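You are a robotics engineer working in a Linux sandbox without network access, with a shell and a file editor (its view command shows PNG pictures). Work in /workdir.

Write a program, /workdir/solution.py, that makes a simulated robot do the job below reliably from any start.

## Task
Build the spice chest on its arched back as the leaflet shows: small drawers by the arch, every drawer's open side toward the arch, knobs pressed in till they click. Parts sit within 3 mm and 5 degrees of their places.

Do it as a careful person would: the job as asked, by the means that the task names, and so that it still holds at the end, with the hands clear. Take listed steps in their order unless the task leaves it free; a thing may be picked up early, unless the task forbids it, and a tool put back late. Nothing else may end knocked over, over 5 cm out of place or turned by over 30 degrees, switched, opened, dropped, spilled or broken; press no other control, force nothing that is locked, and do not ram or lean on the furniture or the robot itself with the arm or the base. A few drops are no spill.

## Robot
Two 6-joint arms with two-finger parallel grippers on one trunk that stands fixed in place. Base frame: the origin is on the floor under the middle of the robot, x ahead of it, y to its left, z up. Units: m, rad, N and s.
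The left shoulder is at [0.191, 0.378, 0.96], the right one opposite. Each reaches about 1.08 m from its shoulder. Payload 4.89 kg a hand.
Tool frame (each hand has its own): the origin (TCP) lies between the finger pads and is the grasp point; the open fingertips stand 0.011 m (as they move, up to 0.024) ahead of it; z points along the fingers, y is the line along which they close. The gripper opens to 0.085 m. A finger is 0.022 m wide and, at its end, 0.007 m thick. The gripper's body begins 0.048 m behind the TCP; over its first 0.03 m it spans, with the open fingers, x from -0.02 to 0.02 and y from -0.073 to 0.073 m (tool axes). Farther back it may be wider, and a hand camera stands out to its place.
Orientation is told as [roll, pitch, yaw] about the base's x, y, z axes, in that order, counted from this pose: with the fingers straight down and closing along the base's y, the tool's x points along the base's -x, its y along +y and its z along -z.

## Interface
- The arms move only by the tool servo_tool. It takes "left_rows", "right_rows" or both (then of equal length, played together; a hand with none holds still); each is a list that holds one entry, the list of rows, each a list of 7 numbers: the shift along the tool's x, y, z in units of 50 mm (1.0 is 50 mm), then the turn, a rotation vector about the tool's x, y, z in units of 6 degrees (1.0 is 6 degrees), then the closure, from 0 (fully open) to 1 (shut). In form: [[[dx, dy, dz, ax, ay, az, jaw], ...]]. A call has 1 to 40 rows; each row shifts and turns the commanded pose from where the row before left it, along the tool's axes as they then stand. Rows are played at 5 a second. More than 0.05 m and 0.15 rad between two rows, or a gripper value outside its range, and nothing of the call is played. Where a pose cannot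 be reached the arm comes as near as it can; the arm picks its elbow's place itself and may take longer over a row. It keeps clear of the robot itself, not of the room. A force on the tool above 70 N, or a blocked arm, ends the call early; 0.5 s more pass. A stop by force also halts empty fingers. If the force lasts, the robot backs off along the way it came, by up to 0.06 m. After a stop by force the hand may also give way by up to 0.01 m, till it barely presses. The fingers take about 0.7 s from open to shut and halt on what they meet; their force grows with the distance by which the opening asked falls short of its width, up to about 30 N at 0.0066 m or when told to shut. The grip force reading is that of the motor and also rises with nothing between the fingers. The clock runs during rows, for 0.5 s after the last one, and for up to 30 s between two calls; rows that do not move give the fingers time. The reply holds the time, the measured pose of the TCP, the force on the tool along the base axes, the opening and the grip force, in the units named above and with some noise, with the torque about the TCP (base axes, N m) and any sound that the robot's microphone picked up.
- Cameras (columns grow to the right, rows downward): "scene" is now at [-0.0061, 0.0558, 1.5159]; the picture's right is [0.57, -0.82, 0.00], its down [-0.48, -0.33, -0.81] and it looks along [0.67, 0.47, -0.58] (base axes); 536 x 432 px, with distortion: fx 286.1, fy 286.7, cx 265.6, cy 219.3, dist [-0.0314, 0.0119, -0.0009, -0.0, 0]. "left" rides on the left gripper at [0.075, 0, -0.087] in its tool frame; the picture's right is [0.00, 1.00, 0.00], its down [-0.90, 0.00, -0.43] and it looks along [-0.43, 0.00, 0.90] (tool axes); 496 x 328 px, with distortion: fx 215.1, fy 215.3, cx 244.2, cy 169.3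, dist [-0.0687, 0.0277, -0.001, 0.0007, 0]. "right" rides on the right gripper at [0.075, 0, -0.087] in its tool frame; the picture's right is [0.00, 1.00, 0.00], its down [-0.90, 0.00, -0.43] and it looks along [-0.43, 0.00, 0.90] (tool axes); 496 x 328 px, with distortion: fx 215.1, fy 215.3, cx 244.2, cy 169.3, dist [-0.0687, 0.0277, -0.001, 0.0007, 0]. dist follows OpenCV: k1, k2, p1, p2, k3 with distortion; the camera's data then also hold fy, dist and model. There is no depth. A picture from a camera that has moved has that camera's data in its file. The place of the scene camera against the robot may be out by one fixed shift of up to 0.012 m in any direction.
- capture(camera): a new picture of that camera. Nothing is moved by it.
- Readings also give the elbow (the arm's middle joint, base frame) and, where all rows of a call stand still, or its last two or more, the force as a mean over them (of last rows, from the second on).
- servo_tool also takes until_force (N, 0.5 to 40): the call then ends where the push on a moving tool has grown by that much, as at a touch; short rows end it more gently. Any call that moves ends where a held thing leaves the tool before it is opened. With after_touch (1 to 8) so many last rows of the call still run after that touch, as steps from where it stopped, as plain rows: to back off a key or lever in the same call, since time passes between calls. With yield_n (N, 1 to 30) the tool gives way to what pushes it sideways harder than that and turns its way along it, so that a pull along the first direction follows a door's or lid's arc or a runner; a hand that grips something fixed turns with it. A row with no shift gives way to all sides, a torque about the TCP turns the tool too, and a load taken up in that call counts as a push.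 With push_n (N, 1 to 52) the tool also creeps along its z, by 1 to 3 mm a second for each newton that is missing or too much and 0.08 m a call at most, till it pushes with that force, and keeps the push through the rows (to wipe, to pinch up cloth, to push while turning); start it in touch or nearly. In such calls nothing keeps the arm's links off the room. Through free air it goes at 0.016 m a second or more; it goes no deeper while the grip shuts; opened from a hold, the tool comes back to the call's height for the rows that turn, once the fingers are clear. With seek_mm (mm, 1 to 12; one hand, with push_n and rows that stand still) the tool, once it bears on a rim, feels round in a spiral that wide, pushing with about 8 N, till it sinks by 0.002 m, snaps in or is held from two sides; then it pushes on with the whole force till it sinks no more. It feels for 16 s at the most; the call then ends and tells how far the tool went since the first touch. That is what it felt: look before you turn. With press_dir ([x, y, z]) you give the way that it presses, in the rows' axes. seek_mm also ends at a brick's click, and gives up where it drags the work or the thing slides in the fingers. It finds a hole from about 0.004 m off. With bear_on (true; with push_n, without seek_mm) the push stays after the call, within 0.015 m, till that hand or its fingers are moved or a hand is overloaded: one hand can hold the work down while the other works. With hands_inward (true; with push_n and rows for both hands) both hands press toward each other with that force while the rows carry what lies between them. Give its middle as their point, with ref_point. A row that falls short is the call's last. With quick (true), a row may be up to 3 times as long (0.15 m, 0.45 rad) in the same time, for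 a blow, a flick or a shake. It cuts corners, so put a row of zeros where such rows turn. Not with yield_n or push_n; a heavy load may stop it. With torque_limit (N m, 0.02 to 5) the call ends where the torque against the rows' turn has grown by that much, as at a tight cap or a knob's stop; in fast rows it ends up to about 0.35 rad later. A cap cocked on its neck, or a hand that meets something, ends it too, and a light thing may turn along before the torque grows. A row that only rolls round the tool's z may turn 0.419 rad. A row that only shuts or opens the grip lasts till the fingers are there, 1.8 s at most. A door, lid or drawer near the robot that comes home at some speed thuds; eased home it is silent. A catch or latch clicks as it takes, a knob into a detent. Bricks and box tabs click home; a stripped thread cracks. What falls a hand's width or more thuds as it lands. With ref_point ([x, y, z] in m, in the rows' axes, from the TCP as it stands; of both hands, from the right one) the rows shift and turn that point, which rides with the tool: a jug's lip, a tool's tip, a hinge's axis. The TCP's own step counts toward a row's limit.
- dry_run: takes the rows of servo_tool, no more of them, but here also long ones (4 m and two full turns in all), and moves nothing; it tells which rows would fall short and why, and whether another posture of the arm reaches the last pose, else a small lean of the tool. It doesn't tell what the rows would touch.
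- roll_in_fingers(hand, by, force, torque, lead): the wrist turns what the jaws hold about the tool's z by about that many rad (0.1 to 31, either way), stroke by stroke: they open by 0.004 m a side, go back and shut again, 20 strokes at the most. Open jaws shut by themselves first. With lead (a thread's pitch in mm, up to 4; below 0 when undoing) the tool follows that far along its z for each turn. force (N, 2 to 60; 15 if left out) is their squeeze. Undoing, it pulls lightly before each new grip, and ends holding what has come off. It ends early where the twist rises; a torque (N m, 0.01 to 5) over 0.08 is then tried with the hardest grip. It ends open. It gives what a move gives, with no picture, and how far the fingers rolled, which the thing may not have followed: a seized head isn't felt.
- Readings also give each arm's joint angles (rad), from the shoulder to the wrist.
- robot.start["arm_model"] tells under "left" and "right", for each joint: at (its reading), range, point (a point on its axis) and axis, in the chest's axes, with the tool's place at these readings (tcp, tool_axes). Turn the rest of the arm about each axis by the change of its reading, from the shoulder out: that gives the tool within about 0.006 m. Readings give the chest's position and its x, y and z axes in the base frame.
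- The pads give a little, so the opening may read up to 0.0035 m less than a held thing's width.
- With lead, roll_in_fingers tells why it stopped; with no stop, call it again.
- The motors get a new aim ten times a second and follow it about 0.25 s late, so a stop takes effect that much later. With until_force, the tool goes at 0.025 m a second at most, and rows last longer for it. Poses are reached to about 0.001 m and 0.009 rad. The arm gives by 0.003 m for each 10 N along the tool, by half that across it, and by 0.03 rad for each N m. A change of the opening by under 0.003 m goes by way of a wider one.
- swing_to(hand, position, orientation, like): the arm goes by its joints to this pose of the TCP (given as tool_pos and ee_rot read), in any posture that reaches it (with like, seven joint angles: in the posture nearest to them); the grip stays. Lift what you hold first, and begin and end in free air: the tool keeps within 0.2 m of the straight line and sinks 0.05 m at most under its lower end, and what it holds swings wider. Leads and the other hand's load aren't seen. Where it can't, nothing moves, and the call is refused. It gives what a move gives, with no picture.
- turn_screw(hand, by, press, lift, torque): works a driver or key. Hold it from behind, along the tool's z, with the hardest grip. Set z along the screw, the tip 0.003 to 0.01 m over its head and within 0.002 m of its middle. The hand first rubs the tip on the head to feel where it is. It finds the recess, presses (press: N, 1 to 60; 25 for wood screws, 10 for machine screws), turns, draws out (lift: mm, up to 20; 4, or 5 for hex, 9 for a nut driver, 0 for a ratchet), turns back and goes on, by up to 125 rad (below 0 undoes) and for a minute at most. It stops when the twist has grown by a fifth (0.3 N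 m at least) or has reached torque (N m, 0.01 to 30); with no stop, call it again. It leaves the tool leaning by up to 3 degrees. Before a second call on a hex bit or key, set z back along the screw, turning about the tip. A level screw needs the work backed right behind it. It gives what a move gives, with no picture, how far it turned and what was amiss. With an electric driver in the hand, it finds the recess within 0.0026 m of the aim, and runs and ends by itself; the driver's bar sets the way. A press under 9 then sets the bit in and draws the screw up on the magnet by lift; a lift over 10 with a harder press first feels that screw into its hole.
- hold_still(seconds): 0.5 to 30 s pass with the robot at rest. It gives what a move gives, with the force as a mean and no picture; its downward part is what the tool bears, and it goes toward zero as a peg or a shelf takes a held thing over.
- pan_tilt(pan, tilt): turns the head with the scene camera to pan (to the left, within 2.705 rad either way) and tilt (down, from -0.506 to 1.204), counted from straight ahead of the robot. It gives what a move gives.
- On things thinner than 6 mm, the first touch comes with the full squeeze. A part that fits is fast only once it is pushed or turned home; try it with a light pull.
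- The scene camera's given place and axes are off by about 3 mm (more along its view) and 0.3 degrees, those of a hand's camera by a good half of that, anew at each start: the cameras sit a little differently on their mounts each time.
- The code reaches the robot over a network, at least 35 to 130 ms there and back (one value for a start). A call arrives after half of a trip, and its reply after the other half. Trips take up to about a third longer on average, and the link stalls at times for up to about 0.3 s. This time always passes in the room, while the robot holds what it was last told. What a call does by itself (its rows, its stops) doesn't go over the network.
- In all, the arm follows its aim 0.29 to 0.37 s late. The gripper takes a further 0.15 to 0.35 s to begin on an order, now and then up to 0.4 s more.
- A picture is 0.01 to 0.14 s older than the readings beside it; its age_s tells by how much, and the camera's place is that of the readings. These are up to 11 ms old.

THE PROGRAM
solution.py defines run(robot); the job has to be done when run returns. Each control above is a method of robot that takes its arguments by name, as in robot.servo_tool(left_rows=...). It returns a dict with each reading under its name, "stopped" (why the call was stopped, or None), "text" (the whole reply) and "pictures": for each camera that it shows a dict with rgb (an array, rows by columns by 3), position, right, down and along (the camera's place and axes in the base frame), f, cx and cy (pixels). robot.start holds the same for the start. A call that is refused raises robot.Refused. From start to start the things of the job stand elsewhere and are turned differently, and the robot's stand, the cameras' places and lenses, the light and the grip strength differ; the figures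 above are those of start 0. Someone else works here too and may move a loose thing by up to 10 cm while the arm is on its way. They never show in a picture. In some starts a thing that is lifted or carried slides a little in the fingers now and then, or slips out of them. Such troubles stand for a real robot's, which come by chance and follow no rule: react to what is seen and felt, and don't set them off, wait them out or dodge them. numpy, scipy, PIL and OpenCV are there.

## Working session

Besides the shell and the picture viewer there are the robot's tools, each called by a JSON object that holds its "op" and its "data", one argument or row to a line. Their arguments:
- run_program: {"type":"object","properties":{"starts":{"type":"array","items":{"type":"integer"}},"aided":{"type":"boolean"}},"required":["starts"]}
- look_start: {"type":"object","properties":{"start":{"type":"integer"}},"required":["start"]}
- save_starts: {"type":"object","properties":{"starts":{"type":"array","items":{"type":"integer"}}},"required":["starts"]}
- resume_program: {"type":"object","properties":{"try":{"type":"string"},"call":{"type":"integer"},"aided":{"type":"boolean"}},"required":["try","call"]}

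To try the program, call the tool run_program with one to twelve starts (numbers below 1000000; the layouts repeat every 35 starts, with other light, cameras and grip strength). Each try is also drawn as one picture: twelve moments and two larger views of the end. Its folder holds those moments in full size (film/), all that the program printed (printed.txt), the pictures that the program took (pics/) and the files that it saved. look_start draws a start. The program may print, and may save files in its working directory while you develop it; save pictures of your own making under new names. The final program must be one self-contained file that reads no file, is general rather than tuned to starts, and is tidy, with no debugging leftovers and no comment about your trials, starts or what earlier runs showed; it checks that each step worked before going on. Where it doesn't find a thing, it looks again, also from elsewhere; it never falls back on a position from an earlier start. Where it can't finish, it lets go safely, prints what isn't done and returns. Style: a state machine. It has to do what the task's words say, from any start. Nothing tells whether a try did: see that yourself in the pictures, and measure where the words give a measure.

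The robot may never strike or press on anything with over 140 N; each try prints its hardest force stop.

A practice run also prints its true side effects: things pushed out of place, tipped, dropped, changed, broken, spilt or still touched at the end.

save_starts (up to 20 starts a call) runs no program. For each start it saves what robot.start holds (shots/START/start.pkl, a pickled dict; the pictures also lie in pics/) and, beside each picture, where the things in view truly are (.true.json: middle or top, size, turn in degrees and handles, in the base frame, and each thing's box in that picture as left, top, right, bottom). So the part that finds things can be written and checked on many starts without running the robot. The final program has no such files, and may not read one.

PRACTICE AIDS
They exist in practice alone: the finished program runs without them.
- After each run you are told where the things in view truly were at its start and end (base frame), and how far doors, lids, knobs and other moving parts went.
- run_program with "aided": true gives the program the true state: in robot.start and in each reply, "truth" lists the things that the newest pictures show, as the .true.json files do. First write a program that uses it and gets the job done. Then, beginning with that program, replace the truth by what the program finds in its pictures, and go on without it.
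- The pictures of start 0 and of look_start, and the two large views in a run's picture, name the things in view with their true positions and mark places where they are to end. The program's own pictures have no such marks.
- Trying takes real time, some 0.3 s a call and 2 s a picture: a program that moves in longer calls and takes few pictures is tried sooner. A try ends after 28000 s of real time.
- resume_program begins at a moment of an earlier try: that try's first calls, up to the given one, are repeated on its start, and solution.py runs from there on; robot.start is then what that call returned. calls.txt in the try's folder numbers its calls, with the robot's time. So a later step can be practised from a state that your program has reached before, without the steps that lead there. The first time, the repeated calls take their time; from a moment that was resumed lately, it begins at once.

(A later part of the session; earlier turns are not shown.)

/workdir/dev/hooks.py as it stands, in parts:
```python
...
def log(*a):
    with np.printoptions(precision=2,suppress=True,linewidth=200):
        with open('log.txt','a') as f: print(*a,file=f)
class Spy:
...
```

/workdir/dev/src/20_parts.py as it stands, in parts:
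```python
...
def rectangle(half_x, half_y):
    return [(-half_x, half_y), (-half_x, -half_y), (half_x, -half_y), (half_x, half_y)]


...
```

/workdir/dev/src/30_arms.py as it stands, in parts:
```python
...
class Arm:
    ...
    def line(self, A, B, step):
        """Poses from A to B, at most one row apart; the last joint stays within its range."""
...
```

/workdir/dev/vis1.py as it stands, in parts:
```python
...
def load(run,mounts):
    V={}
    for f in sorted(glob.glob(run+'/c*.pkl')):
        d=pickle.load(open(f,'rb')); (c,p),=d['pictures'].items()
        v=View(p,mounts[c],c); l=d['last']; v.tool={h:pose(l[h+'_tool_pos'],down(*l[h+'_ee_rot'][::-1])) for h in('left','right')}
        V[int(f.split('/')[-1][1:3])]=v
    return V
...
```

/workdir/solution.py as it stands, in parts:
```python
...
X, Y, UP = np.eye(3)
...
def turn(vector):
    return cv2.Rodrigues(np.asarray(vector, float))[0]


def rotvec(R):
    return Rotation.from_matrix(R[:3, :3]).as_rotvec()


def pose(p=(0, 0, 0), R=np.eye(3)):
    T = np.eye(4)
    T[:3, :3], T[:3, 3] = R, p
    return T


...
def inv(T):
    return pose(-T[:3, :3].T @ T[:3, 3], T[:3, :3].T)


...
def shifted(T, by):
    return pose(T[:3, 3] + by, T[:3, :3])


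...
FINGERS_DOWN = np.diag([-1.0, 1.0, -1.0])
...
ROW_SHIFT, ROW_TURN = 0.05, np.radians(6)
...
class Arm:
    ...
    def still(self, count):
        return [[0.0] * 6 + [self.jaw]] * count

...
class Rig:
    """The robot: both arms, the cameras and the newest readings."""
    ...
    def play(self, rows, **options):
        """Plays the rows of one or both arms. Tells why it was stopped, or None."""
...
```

```bash
cd /workdir && cat dev/src/30_arms.py dev/src/40_views.py
```

```text
# --------------------------------------------------------------------------------------
# The arms: kinematics, the room that they take up, and motion.
# --------------------------------------------------------------------------------------

OPEN = 0.085
FINGERS_DOWN = np.diag([-1.0, 1.0, -1.0])
CAMERA_ALONG = unit([-0.4297, 0, 0.903])
CAMERA = pose((0.075, 0, -0.087), np.column_stack([Y, cross(CAMERA_ALONG, Y), CAMERA_ALONG]))
CLEAR_SIGHT = unit([-0.24, 0, 0.97])  # tool axes: the middle of what the fingers leave free
ROW_SHIFT, ROW_TURN = 0.05, np.radians(6)


def fingertip(width):
    """How far the fingertips stand ahead of the TCP at this opening."""
    return min(0.024, np.sqrt(0.0572 ** 2 - (width / 2 - 0.005) ** 2) - 0.0321)


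def hand_boxes(width):
    """The gripper, its camera and the wrist, in the tool frame."""
    tip, gap = fingertip(width), width / 2
    boxes = [bar((0, 0, -0.07), (0, 0, -0.1), 0.035, 0.045),
             bar((0, 0, -0.1), (0, 0, -0.2), 0.04, 0.04),
             (CAMERA @ pose((0, 0, -0.014)), np.array([0.03, 0.018, 0.014]))]
    elbow = 0.056 + 0.25 * gap, -0.055 - 0.55 * gap
    links = [((gap + 0.0038, tip), (gap + 0.0038, tip - 0.038), 0.011, 0.0038),
             ((gap + 0.009, tip - 0.016), (gap + 0.016, tip - 0.05), 0.0135, 0.005),
             ((gap + 0.015, tip - 0.036), (gap + 0.015, tip - 0.058), 0.018, 0.015),
             ((gap + 0.008, tip - 0.045), (0.013, -0.083), 0.0195, 0.007),
             ((gap + 0.024, tip - 0.048), elbow, 0.0135, 0.009),
             (elbow, (0.03, -0.092), 0.0135, 0.009)]
    for side in (-1, 1):
        for a, b, half_x, half_y in links:
            boxes.append(bar((0, side * a[0], a[1]), (0, side * b[0], b[1]), half_x, half_y))
    return boxes


class Arm:
    """One arm with its hand; its link lengths come from the robot's own arm model."""

    def __init__(self, rig, name):
        self.rig, self.name = rig, name
        self.jaw = 0.0
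        self.mount = np.eye(4)  # correction of the hand camera's given place
        model = rig.readings["arm_model"][name]
        point, axis, tcp = (np.array(model[key]) for key in ("point", "axis", "tcp"))
        across = axis[1]
        self.base = point[0] + rig.readings["chest position"]
        self.upper = norm(np.cross(point[3] - point[1], across))
        self.fore = norm(np.cross(point[4] - point[3], across))
        self.wrist = abs((tcp - point[5]) @ axis[5])
        self.tool = abs((tcp - point[5]) @ axis[6])
        self.offset = (point[5] - point[0]) @ across

    def read(self, what):
        return self.rig.readings[f"{self.name}_{what}"]

    @property
    def T(self):
        R = Rotation.from_euler("xyz", self.read("ee_rot")).as_matrix()
        return pose(self.read("tool_pos"), R @ FINGERS_DOWN)

    @property
    def width(self):
        return self.read("gripper_width")

    @property
    def other(self):
        return self.rig.right if self is self.rig.left else self.rig.left

    def bearing(self, point):
        return heading(np.asarray(point) - self.base)

    def wrist_frame(self, p, z):
        """The wrist's centre, the normal of the arm's plane and the last link but one."""
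        centre = p - self.tool * z
        d = centre - self.base
        azimuth = heading(d) - np.arcsin(np.clip(self.offset / np.hypot(d[0], d[1]), -1, 1))
        across = direction(azimuth + np.pi / 2)
        return centre, across, unit(cross(z, across))

    def posture(self, T):
        """Spare reach (m), the last joint's angle, and nearness to the wrist's singularity."""
        z = T[:3, 2]
        centre, across, link = self.wrist_frame(T[:3, 3], z)
        stretch = norm(centre - self.wrist * link - self.offset * across - self.base)
        spin = np.arctan2(cross(link, T[:3, 0]) @ z, -link @ T[:3, 0])
        return self.upper + self.fore - stretch, spin, abs(z @ across)

    def reaches(self, T, spare=0.008):
        left, spin, singular = self.posture(T)
        return spare <= left < 0.6 and abs(spin) < 2.93 and singular < 0.93

    def boxes(self, T=None):
        """The hand and the arm's links in the base frame."""
        T = self.T if T is None else T
        z = T[:3, 2]
        centre, across, link = self.wrist_frame(T[:3, 3], z)
        knuckle = centre - self.wrist * link
        inward = self.offset * across
        span = knuckle - inward - self.base
        d = norm(span)
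        along = (d * d + self.upper ** 2 - self.fore ** 2) / (2 * d)
        rise = np.sqrt(max(self.upper ** 2 - along ** 2, 0))
        elbow = self.base + unit(span) * along + cross(unit(span), across) * rise
        return moved_boxes(T, hand_boxes(self.width)) + [
            bar(centre + 0.06 * z, centre - 0.06 * z, 0.042, 0.042, link),
            bar(centre, knuckle - 0.06 * link, 0.042, 0.042, across),
            bar(knuckle, knuckle - 1.4 * inward, 0.042, 0.042, UP),
            bar(knuckle - inward, elbow, 0.045, 0.045, across),
            bar(elbow - 0.4 * inward, elbow + 1.5 * inward, 0.062, 0.062, UP),
            bar(elbow + inward, self.base + inward, 0.058, 0.058, across)]

    def line(self, A, B, step):
        """Poses from A to B, at most one row apart; the last joint stays within its range."""
        spin_a, spin_b = self.posture(A)[1], self.posture(B)[1]
        tilt = swing(A[:3, 2], B[:3, 2])

        def between(t):
            p, z = A[:3, 3] * (1 - t) + B[:3, 3] * t, turn(tilt * t) @ A[:3, 2]
            x = turn(-z * (spin_a * (1 - t) + spin_b * t)) @ -self.wrist_frame(p, z)[2]
            return pose(p, axes(z, cross(z, x)))

        count = max(1, int(np.ceil(norm(B[:3, 3] - A[:3, 3]) / step)))
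        while True:
            poses = [between(i / count) for i in range(count + 1)]
            worst = max(norm(rotvec(inv(a) @ b)) for a, b in zip(poses, poses[1:]))
            if worst <= 0.14 or count > 400:
                return poses[1:]
            count = max(count + 1, int(count * worst / 0.14))

    def path(self, goals, step=0.045):
        poses = [self.T]
        for goal in goals:
            poses += self.line(poses[-1], goal, step)
        return poses

    def rows(self, goals, step=0.045):
        poses = self.path(goals, step)
        steps = [inv(a) @ b for a, b in zip(poses, poses[1:])]
        return [[*(D[:3, 3] / ROW_SHIFT).tolist(), *(rotvec(D) / ROW_TURN).tolist(), self.jaw]
                for D in steps]

    def still(self, count):
        return [[0.0] * 6 + [self.jaw]] * count

    def move(self, *goals, step=0.045, rest=0, **options):
        """Goes through the goals in straight lines. Tells why it was stopped, or None."""
        return self.rig.play({self: self.rows(goals, step) + self.still(rest)}, **options)

    def settle(self, goal, points=((0, 0, 0),), within=0.7 * MM, tries=4):
        """Corrects the pose till these points of the tool frame are over their places."""
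        for _ in range(tries):
            error = apply(goal, points) - apply(self.T, points)
            if norm(error * (1, 1, 0.5)).max() < within:
                break
            self.move(goal)

    def set_jaw(self, width):
        self.jaw = float(np.clip(1 - width / OPEN, 0, 1))

    def grip(self, width):
        self.set_jaw(width)
        self.rig.play({self: self.still(2)})

    def looking(self, target, distance, azimuth, elevation):
        """The tool pose whose camera sees the target along this azimuth, downward by elevation."""
        pitch = elevation - np.arctan2(CLEAR_SIGHT[2], -CLEAR_SIGHT[0])
        R = turn(UP * azimuth) @ turn(Y * pitch) @ FINGERS_DOWN
        return pose(target - R @ (distance * CLEAR_SIGHT + CAMERA[:3, 3]), R)


class Rig:
    """The robot: both arms, the cameras and the newest readings."""

    def __init__(self, robot):
        self.robot, self.readings = robot, robot.start
        self.left, self.right = Arm(self, "left"), Arm(self, "right")
        self.arms = (self.left, self.right)

    def play(self, rows, **options):
        """Plays the rows of one or both arms. Tells why it was stopped, or None."""
        count = max(map(len, rows.values()))
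        rows = {arm: own + arm.still(count - len(own)) for arm, own in rows.items()}
        for first in range(0, count, 40):
            call = {f"{arm.name}_rows": [own[first:first + 40]] for arm, own in rows.items()}
            self.readings = self.robot.servo_tool(**call, **options)
            if self.readings["stopped"]:
                break
        return self.readings["stopped"]

    def view(self, arm=None):
        """A new picture from this arm's hand camera, or from the scene camera."""
        camera = arm.name if arm else "scene"
        picture = self.robot.capture(camera=camera)["pictures"][camera]
        return View(picture, arm, self.left.boxes() + self.right.boxes())


# --------------------------------------------------------------------------------------
# Pictures.
# --------------------------------------------------------------------------------------

def ramp(value, low, high):
    return np.clip((value - low) / (high - low), 0, 1)


class View:
    """A picture with its camera, what the robot hides in it, and a map of each material."""

    def __init__(self, picture, arm, robot_boxes):
        self.arm = arm
        self.rgb = np.asarray(picture["rgb"], np.float32)
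        self.linear = (self.rgb / 255) ** 2.2
        self.size = np.array(self.rgb.shape[1::-1])
        self.focal = np.array([picture["f"], picture.get("fy", picture["f"])])
        self.centre = np.array([picture["cx"], picture["cy"]])
        self.distortion = np.array(picture.get("dist", np.zeros(5)), float)
        self.given = pose(picture["position"], axes(picture["along"], picture["down"]))
        if arm:
            self.given = arm.T @ CAMERA
        self.free = 1 - self.cover(robot_boxes, 5)
        red, green, blue = np.log(cv2.GaussianBlur(self.rgb, (0, 0), 0.6) + 6).transpose(2, 0, 1)
        self.warmth = red - green - 0.4 * (green - blue)
        self.maps = {
            "cherry": ramp(self.warmth, 0.1, 0.22),
            "pine": ramp(green, 4.4, 4.8) * ramp(-self.warmth, -0.2, -0.1) * ramp(red - green, -0.05, -0.01),
        }

    @property
    def T(self):
        return self.given @ self.arm.mount if self.arm else self.given

    @property
    def eye(self):
        return self.T[:3, 3]

    def pixels(self, q):
        """Pixels of points given in the camera's own frame."""
        depth = np.maximum(q[..., 2], 1e-4)
        x, y = q[..., 0] / depth, q[..., 1] / depth
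        shrink = np.minimum(1, 4 / np.sqrt(x * x + y * y + 1e-12))
        x, y = x * shrink, y * shrink
        r = np.minimum(x * x + y * y, 3)
        k1, k2, p1, p2, k3 = self.distortion
        gain = 1 + r * (k1 + r * (k2 + r * k3))
        u = x * gain + 2 * p1 * x * y + p2 * (r + 2 * x * x)
        v = y * gain + 2 * p2 * x * y + p1 * (r + 2 * y * y)
        return np.stack([u, v], -1) * self.focal + self.centre

    def project(self, points):
        return self.pixels(local(self.T, points))

    def rays(self, uv):
        plain = ((np.asarray(uv, float) - self.centre) / self.focal).reshape(-1, 1, 2)
        xy = cv2.undistortPoints(plain, np.eye(3), self.distortion)[:, 0]
        return unit(np.column_stack([xy, np.ones(len(xy))])) @ self.T[:3, :3].T

    def cover(self, boxes, grow):
        """A picture that is 1 where the boxes show, grown by so many pixels."""
        mask = np.zeros(self.rgb.shape[:2], np.uint8)
        for box in boxes:
            q = local(self.T, box_points([box], box[1].max() / 2))
            uv = self.pixels(q[q[:, 2] > 0.004])
            if len(uv) > 2:
                cv2.fillConvexPoly(mask, cv2.convexHull(uv.round().astype(np.int32)), 1)
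        return cv2.dilate(mask, np.ones((2 * grow + 1,) * 2, np.uint8)).astype(np.float32)


def sample(image, uv, smooth=cv2.INTER_LINEAR):
    """The image's values at these pixels; 0 outside of it."""
    where = uv.reshape(len(uv), -1, 2).astype(np.float32)
    return cv2.remap(image, where, None, smooth).reshape(uv.shape[:-1] + image.shape[2:])
```

```bash
cd /workdir && cat dev/src/50_fitting.py dev/hooks.py dev/off.py dev/exp_survey.py dev/mont.py
```

```text
# --------------------------------------------------------------------------------------
# Fitting the parts' edges to pictures.
# --------------------------------------------------------------------------------------

EDGE_NOISE = 0.6  # pixels
VIEW_SPREAD = np.repeat([0.25 * MM, 0.0008], 3)
MOUNT_SPREAD = np.repeat([3 * MM, 0.005], 3)


def visible_edges(part, view, blockers):
    """The part's edge samples that show clearly: points, pixels, normals, inward signs."""
    edges = part.shape.edges @ part.T[:3, :3].T
    points = edges[:, 0] + part.p
    uv = view.project(points)
    facing = np.einsum("nfk,nk->nf", edges[:, (2, 4)], unit(view.eye - points)) > 0
    keep = facing.any(1) & (uv > 6).all(1) & (uv < view.size - 7).all(1)
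    edges, points, uv, facing = edges[keep], points[keep], uv[keep], facing[keep]
    if not len(points):
        return points, uv, uv, np.zeros(0)
    along = view.project(points + MM * edges[:, 1]) - uv
    normal = unit(along)[:, ::-1] * (1, -1)
    across = view.project(points[:, None] + edges[:, (3, 5)]) - uv[:, None]
    breadth = np.einsum("nfk,nk->nf", across, normal) * facing
    sliver = ((np.abs(breadth) > 0.3) & (np.abs(breadth) < 2.2)).any(1)
    widest = breadth[np.arange(len(uv)), np.abs(breadth).argmax(1)]
    end_on = np.abs((edges[:, 1] * unit(view.eye - points)).sum(1)) > 0.95
    keep = ~sliver & ~end_on & (sample(view.free, uv) > 0.99) & ~hidden(view.eye, points, blockers)
    return points[keep], uv[keep], normal[keep], np.sign(widest[keep])


def find_edges(view, material, uv, normal, inward, reach):
    """How far along each normal the picture's edge lies, and how clear it is (0 to 1)."""
    steps = np.arange(-reach - 2, reach + 2.1, 0.5)
    line = uv[:, None] + steps[:, None] * normal[:, None]
    aside = 0.6 * normal[:, None, ::-1] * (1, -1)
    profile = sum(sample(view.linear, line + s * aside, cv2.INTER_CUBIC) for s in (-1, 1)) / 2
    slope = norm(profile[:, 2:] - profile[:, :-2])
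    level = np.maximum(profile, 0) + 0.004
    contrast = norm((level[:, 6:] - level[:, :-6]) / (level[:, 6:] + level[:, :-6]))
    before, here, after = slope[:, 1:-3], slope[:, 2:-2], slope[:, 3:-1]
    behind = line[:, 3:-3] + 2 * (inward[:, None] * normal)[:, None]
    wood = sample(view.maps[material], behind)
    clear = ramp(contrast, 0.07, 0.35) * (0.25 + 0.75 * wood) * ((here >= before) & (here > after))
    best = np.arange(len(uv)), (clear * np.exp(-0.5 * (steps[3:-3] / reach) ** 2)).argmax(1)
    bend = np.minimum(before[best] - 2 * here[best] + after[best], -1e-9)
    return steps[3:-3][best[1]] + np.clip(0.25 * (before[best] - after[best]) / bend, -0.5, 0.5), clear[best]


def small_motion(v):
    return pose(v[:3], turn(v[3:]))


def fit(loose, views, fixed=(), blockers=(), reaches=(5, 3, 1.5, 1.5), calibrate=()):
    """Moves parts till their edges lie on those in the pictures.

    `loose` maps each part to how far it may be off (shift and turn along the base's axes).
    `fixed` parts only steady the pictures. The cameras of the arms in `calibrate` are refitted.
    """
    parts = list(loose)
    unknowns = parts + list(views) + list(calibrate)
    column = {thing: np.arange(6 * i, 6 * i + 6) for i, thing in enumerate(unknowns)}
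    spread = np.concatenate([loose[p] for p in parts] + [VIEW_SPREAD] * len(views) + [MOUNT_SPREAD] * len(calibrate))
    total = np.zeros(len(spread))
    for reach in reaches:
        solid = list(blockers) + boxes_of(parts + list(fixed))
        rows, offsets, weights = [], [], []
        for view, part in itertools.product(views, parts + list(fixed)):
            points, uv, normal, inward = visible_edges(part, view, solid)
            if len(points) < 4:
                continue
            offset, clear = find_edges(view, part.shape.material, uv, normal, inward, reach)
            q = local(view.T, points)
            pull = np.einsum("nak,nk->na", view.pixels(q[:, None] + 1e-5 * np.eye(3)) - uv[:, None], normal) / 1e-5
            J = np.zeros((len(points), len(spread)))
            for camera in (view, view.arm):
                if camera in column:
                    J[:, column[camera]] = -np.hstack([pull, np.cross(q, pull)])
            if part in column:
                pull = pull @ view.T[:3, :3].T
                J[:, column[part]] = np.hstack([pull, np.cross(points - part.p, pull)])
            rows.append(J * spread), offsets.append(offset), weights.append(clear)
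        if not rows:
            return
        J, offset, clear = np.vstack(rows), np.concatenate(offsets), np.concatenate(weights)
        change = np.zeros(len(spread))
        for scale in (1, 0.5, 0.3, 0.25):
            weight = clear / (1 + ((J @ change - offset) / (scale * reach)) ** 2) ** 2 / EDGE_NOISE ** 2
            change = np.linalg.solve((J.T * weight) @ J + np.eye(len(spread)), J.T @ (weight * offset) - total)
        for thing in parts + list(calibrate):
            total[column[thing]] += change[column[thing]]
        change = change * spread
        for part in parts:
            part.T = pose(part.p) @ small_motion(change[column[part]]) @ pose(-part.p) @ part.T
        for arm in calibrate:
            arm.mount = arm.mount @ small_motion(change[column[arm]])


def support(part, views, blockers=(), within=0.9):
    """The share of the part's edge samples that the pictures bear out, and their number."""
    hits = []
    for view in views:
        points, uv, normal, inward = visible_edges(part, view, list(blockers) + part.boxes)
        if len(points):
            offset, clear = find_edges(view, part.shape.material, uv, normal, inward, 1.5)
            hits += list(ramp(clear, 0, 0.5) * (np.abs(offset) < within))
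    return sum(hits) / (len(hits) + 5), len(hits)


def on_bench(shift=0.02, lift=1.5 * MM, tilt=0.004):
    """How far a part that stands on something level may be off."""
    return np.array([shift, shift, lift, tilt, tilt, 0.2])


class Plane:
    """A level square of the room, as the pictures show it from above."""

    def __init__(self, centre, radius, z, cell):
        ticks = np.arange(-radius, radius, cell)
        x, y = np.meshgrid(centre[0] + ticks, centre[1] + ticks)
        self.points, self.cell = np.stack([x, y, np.full_like(x, z)], -1), cell

    def cells(self, points):
        return (np.asarray(points)[..., :2] - self.points[0, 0, :2]) / self.cell

    def seen(self, view, blockers=()):
        """Each cell's pixel and how much that picture counts there."""
        uv = view.project(self.points).astype(np.float32)
        free = view.free * (1 - view.cover(blockers, 1)) if blockers else view.free
        return uv, (sample(free, uv) > 0.99) / norm(self.points - view.eye).astype(np.float32) ** 2


def top_outline(shape, R):
    """The rim of the part's upper face when it is turned by R: points and outward normals."""
    if R[2, 2] > 0.9:
        rim = shape.edges[shape.edges[:, 2, 2] > 0.9]
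    else:
        x, y, z = np.abs(R) @ shape.half / MM
        rim = Shape("", "", (0, 0, 0)).add_prism(rectangle(x, y), -z, z, bottom=False, corners=False).edges
    return rim[:, 0], rim[:, 4]


def search(shape, views, centre, radius, z, R=np.eye(3), count=4, blockers=()):
    """The likeliest poses of a part that is turned by R and has its frame at height z."""
    rim, outward = top_outline(shape, R)
    extent = norm(rim[:, :2]).max()
    plane = Plane(centre, radius + extent + 0.01, z + rim[0, 2], 2 * MM)
    angles = np.arange(8) * np.pi / 8
    edge, wood, seen = 0, 0, 1.0
    for view in views:
        uv, weight = plane.seen(view, blockers)
        image = cv2.GaussianBlur(np.log(sample(view.rgb, uv) + 20), (0, 0), 0.6)
        gx, gy = cv2.Sobel(image, -1, 1, 0), cv2.Sobel(image, -1, 0, 1)
        xx, xy, yy = (gx * gx).sum(2), (gx * gy).sum(2), (gy * gy).sum(2)
        lines = [np.sqrt(np.maximum((xx - yy) * float(np.cos(2 * a)) + 2 * xy * float(np.sin(2 * a)), 0)) for a in angles]
        edge = edge + np.stack([cv2.dilate(ramp(line, 0.3, 1.2), np.ones((2, 2))) for line in lines]) * weight
        wood, seen = wood + sample(view.maps[shape.material], uv) * weight, seen + weight
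    edge, wood = (edge / seen).reshape(8, -1), wood / seen
    near = norm(plane.points[..., :2] - centre[:2]) < radius
    start, wood = np.flatnonzero((cv2.dilate(wood, np.ones((7, 7))) > 0.5) & near), wood.ravel()
    order = np.argsort(np.arange(len(rim)) * 0.618 % 1)[:72]
    found = []
    for yaw in np.arange(0, 2 * np.pi if shape is BACK else np.pi, min(0.1, 4 * MM / extent)):
        points, normals = rim @ turn(UP * yaw).T, outward @ turn(UP * yaw).T
        on, inside = (np.round(p[:, :2] / plane.cell).astype(int) @ (1, len(near)) for p in (points, points - 4 * MM * normals))
        bins = np.round(np.arctan2(normals[:, 1], normals[:, 0]) / angles[1]).astype(int) % 8
        cells, score = start, np.zeros(len(start))
        for batch, keep in zip(np.split(order, (14, 30)), (1500, 300, 25)):
            score = score + sum(edge[bins[i], cells + on[i]] * wood[cells + inside[i]] for i in batch)
            best = np.argsort(-score)[:keep]
            cells, score = cells[best], score[best]
        found += [(s / len(order), cell, yaw) for s, cell in zip(score, cells)]
    poses = []
    for score, cell, yaw in sorted(found, reverse=True):
        x, y, _ = plane.points.reshape(-1, 3)[cell]
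        if score < 0.15 or len(poses) == count:
            break
        if all(norm(T[:2, 3] - (x, y)) > 0.02 for T in poses):
            poses.append(flat_pose(x, y, z, yaw) @ pose(R=R))
    return poses


# ---- dev hooks
import pickle, time, os
_T0=time.time()
def log(*a):
    with np.printoptions(precision=2,suppress=True,linewidth=200):
        with open('log.txt','a') as f: print(*a,file=f)
class Spy:
    def __init__(s,robot):
        s._r=robot; s.start=robot.start; s.Refused=robot.Refused; s.n=0; s.last={k:v for k,v in robot.start.items() if k!='pictures'}; s.rig=None
        pickle.dump(s.last,open('first.pkl','wb'))
    def __getattr__(s,name):
        f=getattr(s._r,name)
        def call(**k):
            try: l=f(**k)
            except s.Refused as e: log('  REFUSED',name,e); raise
            s.n+=1
            if name=='capture':
                p=dict(l['pictures'][k['camera']]); rgb=p.pop('rgb'); cv2.imwrite(f'c{s.n:03d}.png',np.asarray(rgb)[...,::-1])
                pickle.dump({'camera':k['camera'],'picture':p,'last':s.last,'truth':l.get('truth'),'mounts':[a.mount for a in s.rig.arms],'state':dev_state()},open(f'c{s.n:03d}.pkl','wb'))
                log(f'  #{s.n} capture',k['camera'])
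            elif 't' in l:
                s.last={a:b for a,b in l.items() if a not in('pictures','truth')}
                opt={a:b for a,b in k.items() if not a.endswith('_rows')}
                extra={a:b for a,b in l.items() if not a.startswith(('left_','right_','chest','head','left j','right j','stopped')) and a not in('t','text','pictures','truth')}
                o=''
                for h in('left','right'):
                    if h+'_rows' in k: o+=f" {h[0].upper()}x{len(k[h+'_rows'][0])} {l[h+'_tool_pos']} {l[h+'_ee_rot']} F{l.get(h+'_mean force',l[h+'_force'])} w{l[h+'_gripper_width']}"
                log(f"  #{s.n} t{l['t']} r{time.time()-_T0:.0f}"+('' if name=='servo_tool' else name)+o.replace(', ',','),opt or '',(l['stopped'] or '')[:110],extra or '')
            return l
        return call
_JOB=[]
def dev_state():
    return _JOB[0].dev_state() if _JOB else None
_init=Rig.__init__
def _rig_init(self,robot):
    _init(self,robot)
    if isinstance(robot,Spy): robot.rig=self
Rig.__init__=_rig_init
"""offline helpers: load program modules and saved views"""
import glob,pickle,time,sys,os
os.environ['OPENBLAS_NUM_THREADS']='1'
for f in sorted(glob.glob('/workdir/dev/src/*.py')): exec(compile(open(f).read(),f,'exec'))
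np.set_printoptions(precision=2,suppress=True,linewidth=170)
def log(*a): print(*a)
class Fake:
    Refused=Exception
def rundir(run): return glob.glob(f'/workdir/runs/*{run}')[-1]
def open_run(run):
    r=Fake(); r.start=pickle.load(open(rundir(run)+'/first.pkl','rb')); rig=Rig(r); rig.dir=rundir(run); return rig
def caps(rig): return [int(os.path.basename(f)[1:-4]) for f in sorted(glob.glob(rig.dir+'/c[0-9]*.pkl'))]
def getview(rig,n,mounts=True):
    d=pickle.load(open(f'{rig.dir}/c{n:03d}.pkl','rb')); p=d['picture']; p['rgb']=cv2.imread(f'{rig.dir}/c{n:03d}.png')[...,::-1].copy()
    rig.readings=d['last']
    if mounts: rig.left.mount,rig.right.mount=d['mounts']
    v=View(p,getattr(rig,d['camera'],None),rig.left.boxes()+rig.right.boxes()); v.d=d; v.n=n; return v
def overlay(v,parts,sc=2,blockers=(),crop=None,mask=True):
    im=cv2.resize(np.asarray(v.rgb).astype(np.uint8)[...,::-1],None,fx=sc,fy=sc,interpolation=cv2.INTER_CUBIC)
    if mask:
        cs,_=cv2.findContours(cv2.resize(v.free.astype(np.uint8),None,fx=sc,fy=sc,interpolation=0),cv2.RETR_LIST,1); cv2.drawContours(im,cs,-1,(255,0,255),1)
    for p in parts:
        if not len(p.shape.edges):
            uv=(v.project(apply(p.T,[[0,0,-.015],[0,0,.015]]))+.5)*sc-.5
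            cv2.line(im,tuple(uv[0].astype(int)),tuple(uv[1].astype(int)),(0,255,255)); cv2.circle(im,tuple(uv[1].astype(int)),2,(0,255,0)); continue
        P,uv,n,inw=visible_edges(p,v,boxes_of(parts)+list(blockers))
        if not len(P): continue
        o,c=find_edges(v,p.shape.material,uv,n,inw,1.5)
        for u,a,b in zip((uv+.5)*sc-.5,o,c): cv2.circle(im,tuple((u*16).round().astype(int)),12,(0,255,0) if abs(a)<.9 and b>.25 else (255,0,0),-1,cv2.LINE_AA,4)
    if crop is not None:
        c,r=crop; u=((v.project(np.asarray(c))+.5)*sc); im=cv2.getRectSubPix(im,(r,r),tuple(map(float,u)))
    if v.arm: im=im[::-1,::-1].copy()
    cv2.putText(im,str(v.n),(3,14),0,.5,(0,255,255)); return im
def sheet(ims,cols,out='/workdir/v/a.png'):
    H=max(i.shape[0] for i in ims);W=max(i.shape[1] for i in ims)
    ims=[cv2.copyMakeBorder(i,0,H-i.shape[0],0,W-i.shape[1],0) for i in ims]
    while len(ims)%cols: ims.append(np.zeros_like(ims[0]))
    cv2.imwrite(out,np.vstack([np.hstack(ims[k:k+cols]) for k in range(0,len(ims),cols)]))
def show(T): return '(%.1f %.1f %.1f) yaw %.2f tilt %.2f'%(*(T[:3,3]*1e3),np.degrees(heading(T[:3,0])),np.degrees(angle_between(T[:3,2],UP)))
def run(robot):
    robot=Spy(robot); rig=Rig(robot); L,R=rig.arms
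    tr=robot.start['truth']
    get=lambda n:[np.array(t['centre']) for t in tr if n in t['name']]
    back=get('back')[0]; rack=get('plain')[0]*.5+get('grooved')[0]*.5
    away=unit((back-rack)*[1,1,0])
    def near(arm,tg,d,az,el):
        opts=sorted(((abs(a)+abs(e)*1.5,a,e) for a in np.arange(-3,3.1,.2) for e in np.arange(-.6,.7,.1)))
        for _,a,e in opts:
            T=arm.looking(tg,d,arm.bearing(tg)+az+a,el+e)
            if arm.reaches(T): return T
    def rest(arm,tg): 
        return arm.looking(arm.base*[1,1,0]+direction(arm.bearing(tg))*0.6+[0,0,.74],0.4,arm.bearing(tg),1.2)
    d1=back+away*0.25; d2=back+away*0.45
    for a,b in zip([(rack*.5+back*.5,0.40,0,1.2),(rack,0.27,0,1.0),(rack,0.25,1.4,1.3),(rack,0.25,-2.7,1.4)],[(d2,0.38,0,1.15),(d1,0.36,0,1.2),(d1,0.33,2.7,1.6),(d2,0.33,2.7,1.6)]):
        rig.play({L:L.rows([near(L,*a)])+L.still(2),R:R.rows([near(R,*b)])+R.still(2)})
        rig.view(L); rig.view(R)
    rig.view()
import sys,cv2,numpy as np
# mont.py out scale cols rot files...
out,sc,cols,rot=sys.argv[1],float(sys.argv[2]),int(sys.argv[3]),int(sys.argv[4])
ims=[]
for f in sys.argv[5:]:
    crop=None
    if ':' in f: f,c=f.split(':'); crop=list(map(int,c.split(',')))
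    i=cv2.imread(f)
    if crop: i=i[crop[1]:crop[3],crop[0]:crop[2]]
    if rot: i=i[::-1,::-1]
    i=cv2.resize(i,None,fx=sc,fy=sc,interpolation=cv2.INTER_CUBIC if sc>=1 else cv2.INTER_AREA)
    cv2.putText(i,f.split('/')[-1][:-4],(3,14),0,0.45,(0,255,255),1)
    ims.append(i)
H=max(i.shape[0] for i in ims);W=max(i.shape[1] for i in ims)
ims=[cv2.copyMakeBorder(i,0,H-i.shape[0],0,W-i.shape[1],0) for i in ims]
while len(ims)%cols: ims.append(np.zeros_like(ims[0]))
cv2.imwrite(out,np.vstack([np.hstack(ims[k:k+cols]) for k in range(0,len(ims),cols)]))
```

View /workdir/start0/pics/000_scene.png

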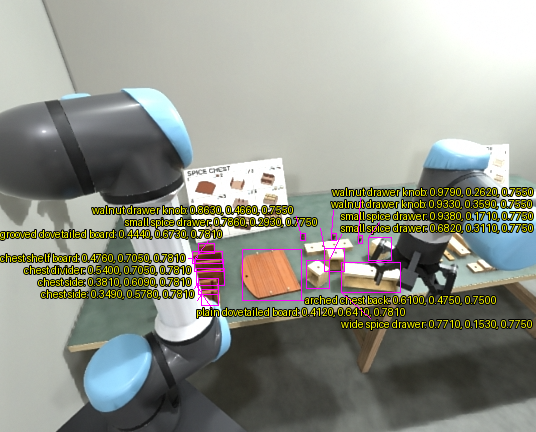

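```bash
cd /workdir && ls runs shots/3 shots/3/pics && python3 - <<'E'
import json,glob,numpy as np
for s in [3]:
    for f in sorted(glob.glob(f'shots/{s}/pics/*.true.json')):
        d=json.load(open(f))
        print(f)
        if 'scene' in f:
            for t in (d if isinstance(d,list) else d['things']): print(t)
E
```

```text
runs:
003_start3
004_start3
005_start3
006_start6
007_start6
008_start6
009_start0
009_start12
009_start29
009_start4

shots/3:
pics
start.pkl

shots/3/pics:
000_left.json
000_left.png
000_left.true.json
000_right.json
000_right.png
000_right.true.json
000_scene.json
000_scene.png
000_scene.true.json
shots/3/pics/000_left.true.json
shots/3/pics/000_right.true.json
shots/3/pics/000_scene.true.json
{'name': 'arched chest back', 'centre': [0.888, 0.063, 0.75], 'size': [0.212, 0.186, 0.021], 'yaw': -3.0, 'tilt': 0, 'foot_top_z': [0.74, 0.761], 'box': [239, 193, 279, 225]}
{'name': 'chest side', 'centre': [0.705, 0.312, 0.781], 'size': [0.012, 0.152, 0.07], 'yaw': -180.0, 'tilt': 0, 'foot_top_z': [0.746, 0.816], 'box': [177, 222, 217, 235]}
{'name': 'chest side', 'centre': [0.75, 0.312, 0.781], 'size': [0.012, 0.152, 0.07], 'yaw': -180.0, 'tilt': 0, 'foot_top_z': [0.746, 0.816], 'box': [180, 214, 218, 228]}
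{'name': 'plain dovetailed board', 'centre': [0.795, 0.312, 0.781], 'size': [0.199, 0.012, 0.07], 'yaw': -90.0, 'tilt': 0, 'foot_top_z': [0.746, 0.816], 'box': [178, 208, 225, 222]}
{'name': 'grooved dovetailed board', 'centre': [0.84, 0.312, 0.781], 'size': [0.199, 0.012, 0.07], 'yaw': -90.0, 'tilt': 0, 'foot_top_z': [0.746, 0.816], 'box': [181, 201, 227, 215]}
{'name': 'chest shelf board', 'centre': [0.885, 0.312, 0.781], 'size': [0.195, 0.01, 0.07], 'yaw': -90.0, 'tilt': 0, 'foot_top_z': [0.746, 0.816], 'box': [184, 195, 227, 208]}
{'name': 'chest divider', 'centre': [0.93, 0.357, 0.781], 'size': [0.008, 0.056, 0.07], 'yaw': 0.0, 'tilt': 0, 'foot_top_z': [0.746, 0.816], 'box': [192, 190, 204, 196]}
{'name': 'chest divider', 'centre': [0.93, 0.267, 0.781], 'size': [0.008, 0.056, 0.07], 'yaw': 0.0, 'tilt': 0, 'foot_top_z': [0.746, 0.816], 'box': [212, 190, 223, 196]}
{'name': 'wide spice drawer', 'centre': [0.702, -0.193, 0.775], 'size': [0.186, 0.05, 0.07], 'yaw': -96.0, 'tilt': 0, 'foot_top_z': [0.74, 0.81], 'box': [294, 222, 343, 245]}
{'name': 'small spice drawer', 'centre': [0.703, 0.006, 0.775], 'size': [0.056, 0.05, 0.07], 'yaw': -81.0, 'tilt': 0, 'foot_top_z': [0.74, 0.81], 'box': [262, 222, 277, 243]}
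{'name': 'small spice drawer', 'centre': [0.821, -0.192, 0.775], 'size': [0.056, 0.05, 0.07], 'yaw': 177.0, 'tilt': 0, 'foot_top_z': [0.74, 0.81], 'box': [307, 204, 321, 223]}
{'name': 'small spice drawer', 'centre': [0.802, -0.338, 0.775], 'size': [0.056, 0.05, 0.07], 'yaw': 152.0, 'tilt': 0, 'foot_top_z': [0.74, 0.81], 'box': [339, 207, 356, 228]}
{'name': 'walnut drawer knob', 'centre': [0.965, -0.111, 0.755], 'size': [0.021, 0.021, 0.03], 'yaw': 159.0, 'tilt': 0, 'foot_top_z': [0.74, 0.77]}
{'name': 'walnut drawer knob', 'centre': [0.977, -0.16, 0.755], 'size': [0.021, 0.021, 0.03], 'yaw': -118.0, 'tilt': 0, 'foot_top_z': [0.74, 0.77]}
{'name': 'walnut drawer knob', 'centre': [0.865, -0.27, 0.755], 'size': [0.021, 0.021, 0.03], 'yaw': 96.0, 'tilt': 0, 'foot_top_z': [0.74, 0.77], 'box': [327, 208, 331, 214]}
{'name': 'walnut drawer knob', 'centre': [0.938, -0.348, 0.755], 'size': [0.021, 0.021, 0.03], 'yaw': -9.0, 'tilt': 0, 'foot_top_z': [0.74, 0.77]}
```

```bash
cd /workdir && cat > dev/layouts.py <<'E'
import json,glob,numpy as np,cv2,sys
def things(s):
    out=[]
    for f in sorted(glob.glob(f'/workdir/shots/{s}/pics/*.true.json')):
        d=json.load(open(f))
        for t in (d if isinstance(d,list) else d['things']):
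            if not any(t['name']==o['name'] and t['centre']==o['centre'] for o in out): out.append(t)
    return out
if __name__=='__main__':
  ims=[]
  for s in range(1,35):
    W,H,k=330,200,280
    im=np.full((H,W,3),255,np.uint8)
    px=lambda p:(int((0.55-p[1])*k),int((1.22-p[0])*k))
    for y in(.42,-.42): cv2.circle(im,px((0.06,y)),int(.895*k),(200,200,255) if y>0 else (255,200,200))
    for t in things(s):
        c=np.array(t['centre'][:2]);a=np.radians(t['yaw']);R=np.array([[np.cos(a),-np.sin(a)],[np.sin(a),np.cos(a)]]);h=np.array(t['size'][:2])/2
        P=[px(c+R@(h*q)) for q in((1,1),(1,-1),(-1,-1),(-1,1))]
        n=t['name'];col=(0,0,200) if 'chest' in n or 'board' in n else (0,150,200) if 'spice drawer' in n else ((0,0,0) if t['tilt']<5 else (255,0,255)) if 'knob' in n else (0,160,0)
        cv2.polylines(im,[np.array(P)],True,col)
        if 'back' in n: cv2.line(im,px(c),px(c+R@[0,.09]),col)
    cv2.putText(im,str(s),(3,14),0,.5,(0,0,0));cv2.rectangle(im,(0,0),(W-1,H-1),(0,0,0));ims.append(im)
  while len(ims)%5: ims.append(np.zeros_like(ims[0]))
  cv2.imwrite('/workdir/v/a.png',np.vstack([np.hstack(ims[k:k+5]) for k in range(0,len(ims),5)]))
E
python3 dev/layouts.py
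```

```text
(no output)
```

View /workdir/v/a.png

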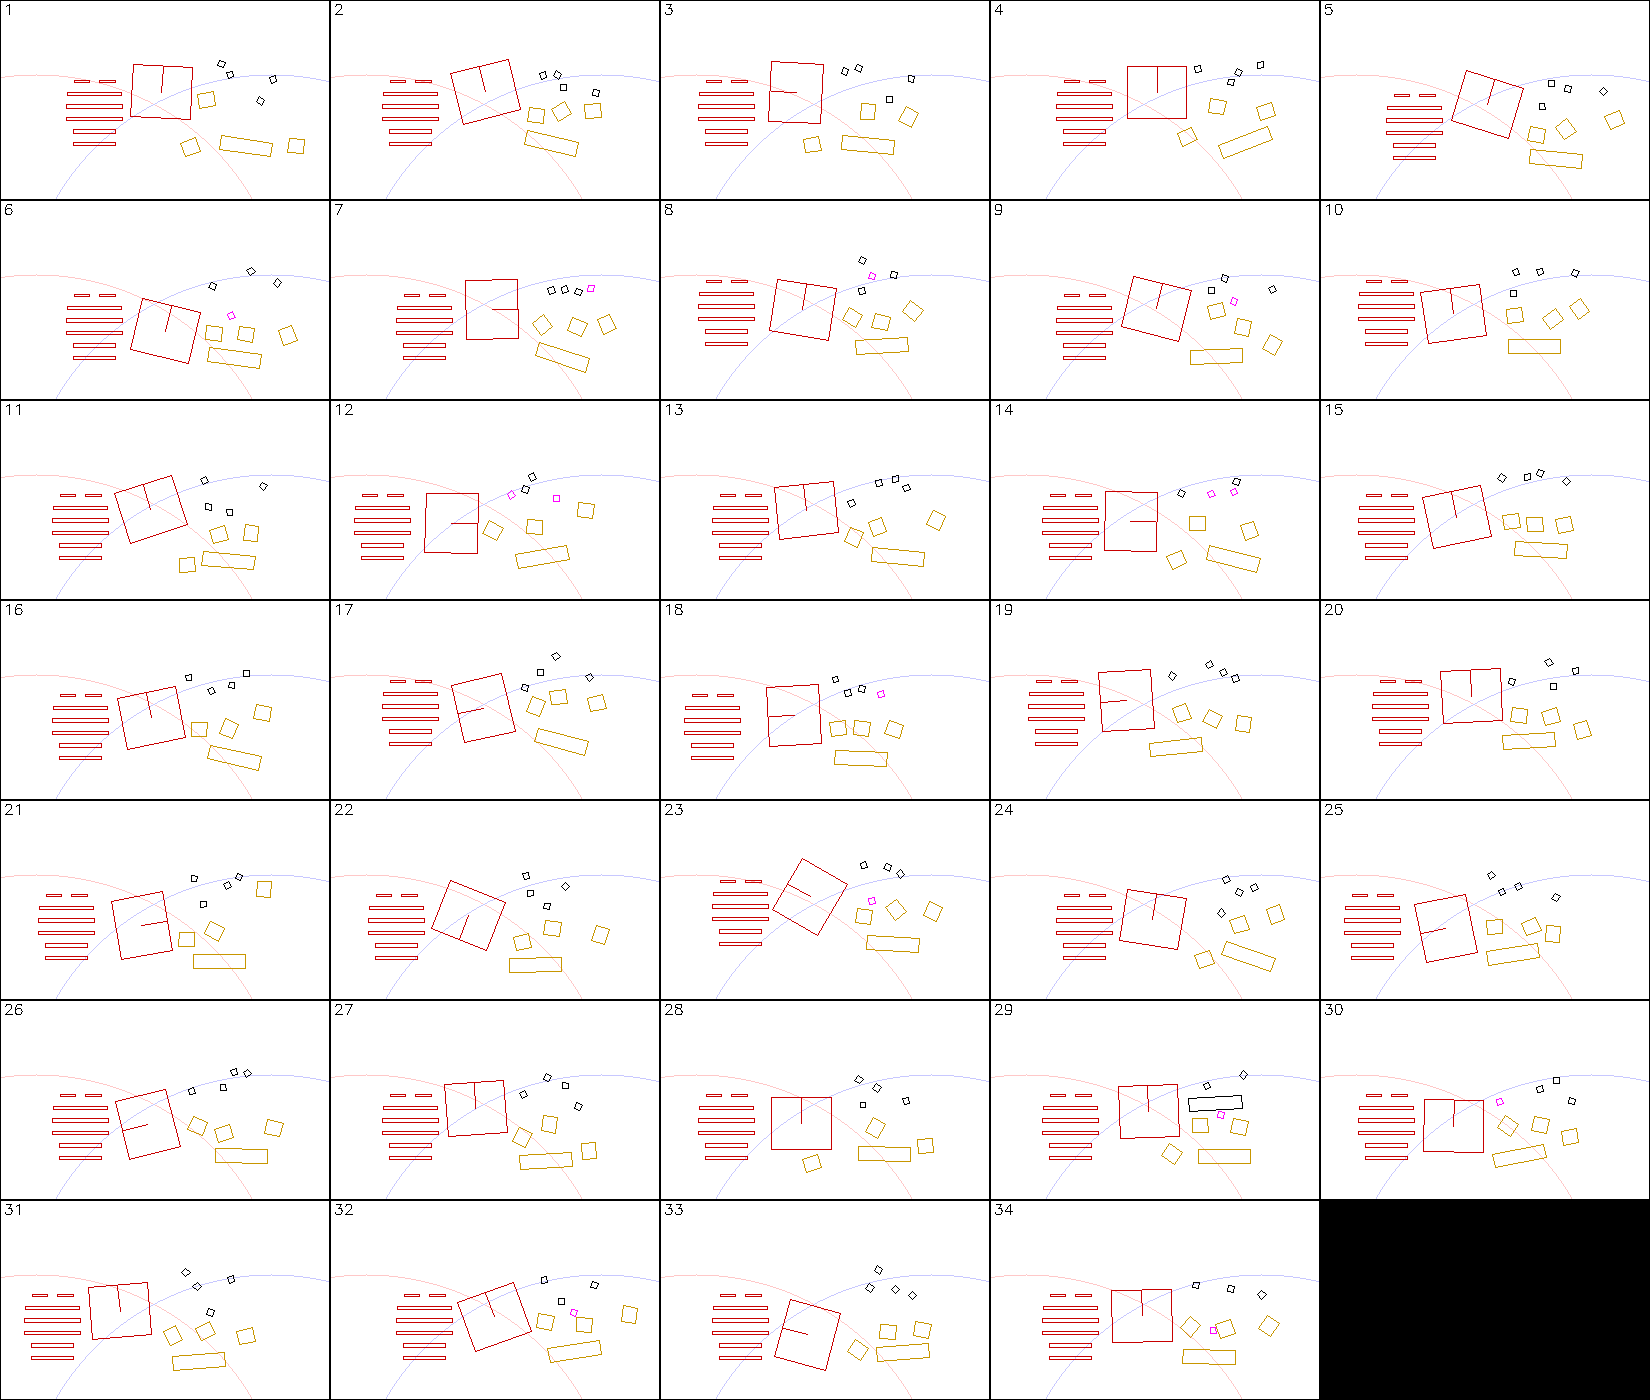

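```bash
cd /workdir && python3 dev/mont.py v/a.png 0.6 5 1 $(ls runs/008_start6/c*.png | tail -20)
```

```text
(no output)
```

View /workdir/v/a.png

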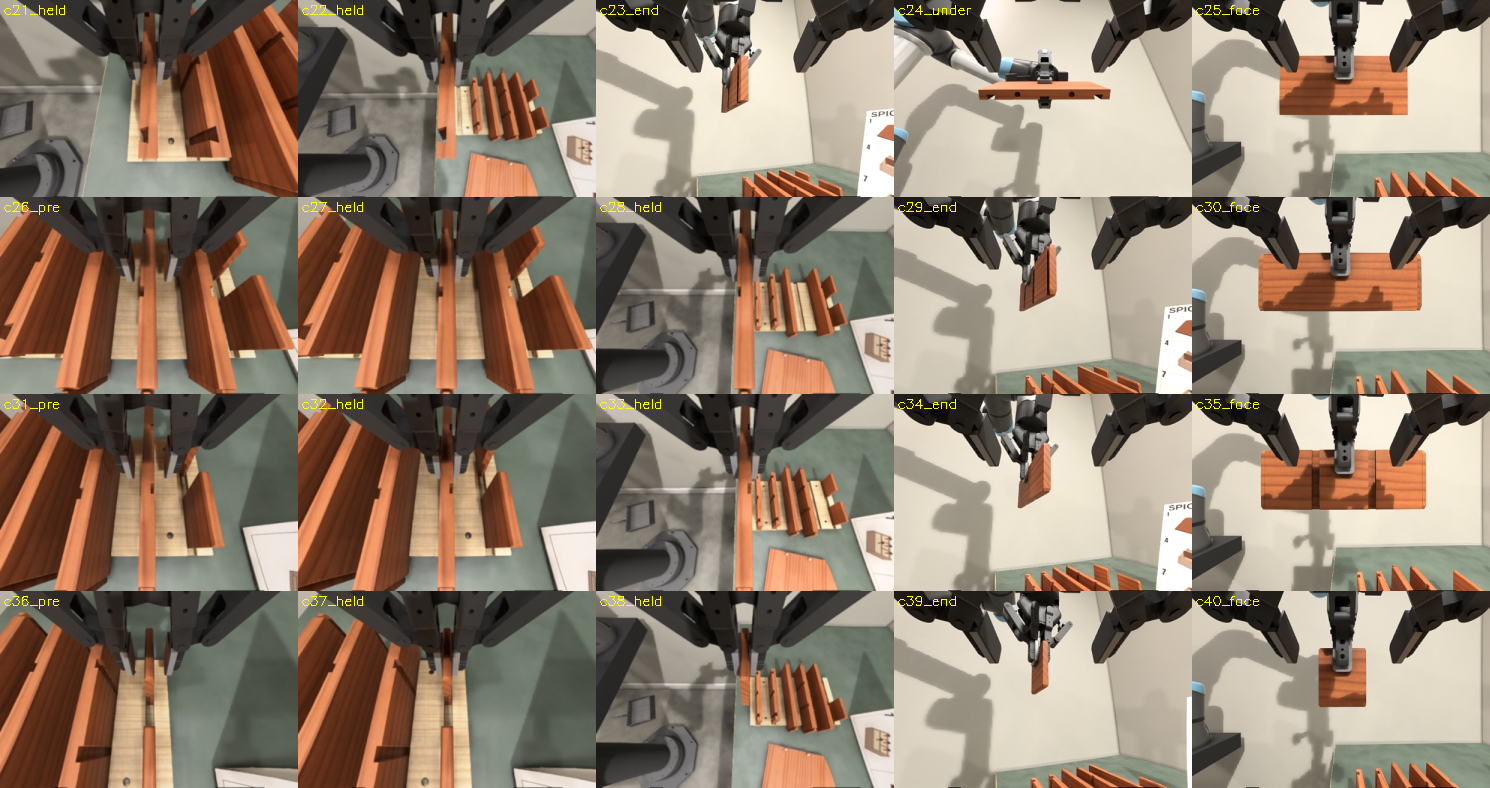

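```bash
cd /workdir && ls runs/008_start6/*.png | head -22 | xargs -n1 basename | tr '\n' ' '; ls runs/007_start6/*.png | xargs -n1 basename | tr '\n' ' '; python3 dev/mont.py v/a.png 1 3 1 $(ls runs/008_start6/c*.png | grep -i -E "knob|kn" | head -6)
```

```text
c00_back.png c01_back.png c02_back.png c03_back.png c04_rack.png c05_rack.png c06_rack.png c07_rack.png c08_rack.png c09_rack.png c10_back.png c11_back.png c12_back.png c13_back.png c14_dr.png c15_dr.png c16_dr.png c17_kn.png c18_kn.png c19_kn.png c20_pre.png c21_held.png film.png 
```

View /workdir/v/a.png

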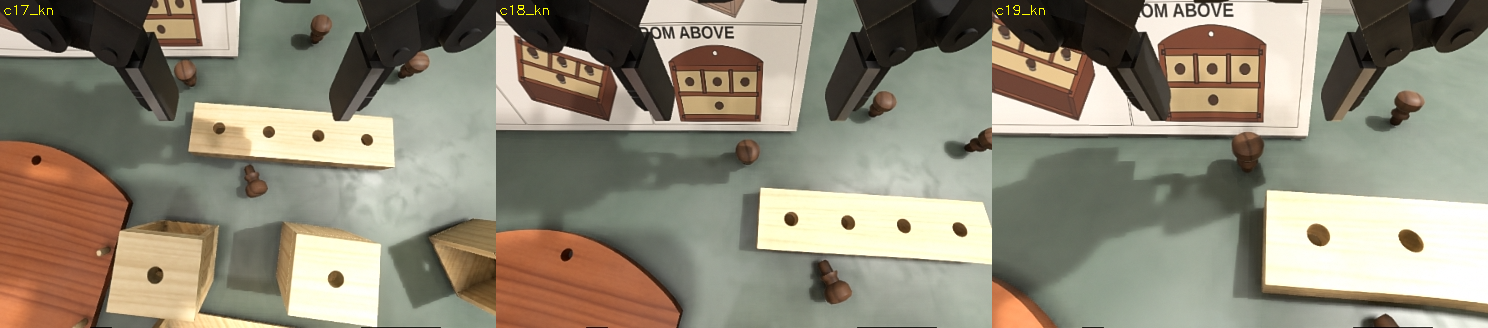

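```bash
cd /workdir && cat > dev/exp_fine.py <<'E'
def run(robot):
    robot=Spy(robot); rig=Rig(robot); L,R=rig.arms
    C=[L.T]
    def go(*Ts,step=0.045,rest=0):
        P=[C[0]]
        for T in Ts: P+=L.line(P[-1],T,step)
        rows=[[*(D[:3,3]/ROW_SHIFT).tolist(),*(rotvec(D)/ROW_TURN).tolist(),0.] for D in [inv(a)@b for a,b in zip(P,P[1:])]]
        rig.play({L:rows+L.still(rest)}); C[0]=P[-1]
    P=pose((.75,.1,.95),FINGERS_DOWN)
    def rep(n): log('E',n,'cmd',(C[0][:3,3]-P[:3,3])*1e3,rotvec(C[0]@inv(P))*1e3,'err',(L.T[:3,3]-C[0][:3,3])*1e3,rotvec(L.T@inv(C[0]))*1e3)
    go(P); rep('first'); go(P,rest=3); rep('rest')
    rng=np.random.default_rng(0)
    for up in (0,.004,.012,.04):
        for i in range(6):
            G=pose(P[:3,3]+[i*.0003,-i*.0002,0],turn([0.001*i,0,.002*i])@FINGERS_DOWN)
            go(shifted(G,UP*up),G); rep(f'up{up}')
    for a in (0.03,0.1):
        for i in range(6):
            G=pose(P[:3,3]+[i*.0003,-i*.0002,0],turn([0.001*i,0,.002*i])@FINGERS_DOWN)
            go(G@pose(R=turn(UP*a)),G); rep(f'rot{a}')
    for st in (.001,.002,.005):
        go(P)
        for i in range(1,6):
            go(shifted(P,-UP*i*.0052),step=st); rep(f'down{st}')
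    for i in range(8):
        G=pose(P[:3,3]+rng.uniform(-1,1,3)*[.08,.1,.03],turn(rng.uniform(-1,1,3)*[.2,.2,1.5])@FINGERS_DOWN); go(G); rep('far')
E
cat dev/src/*.py dev/hooks.py dev/exp_fine.py > solution.py
```

```text
(no output)
```

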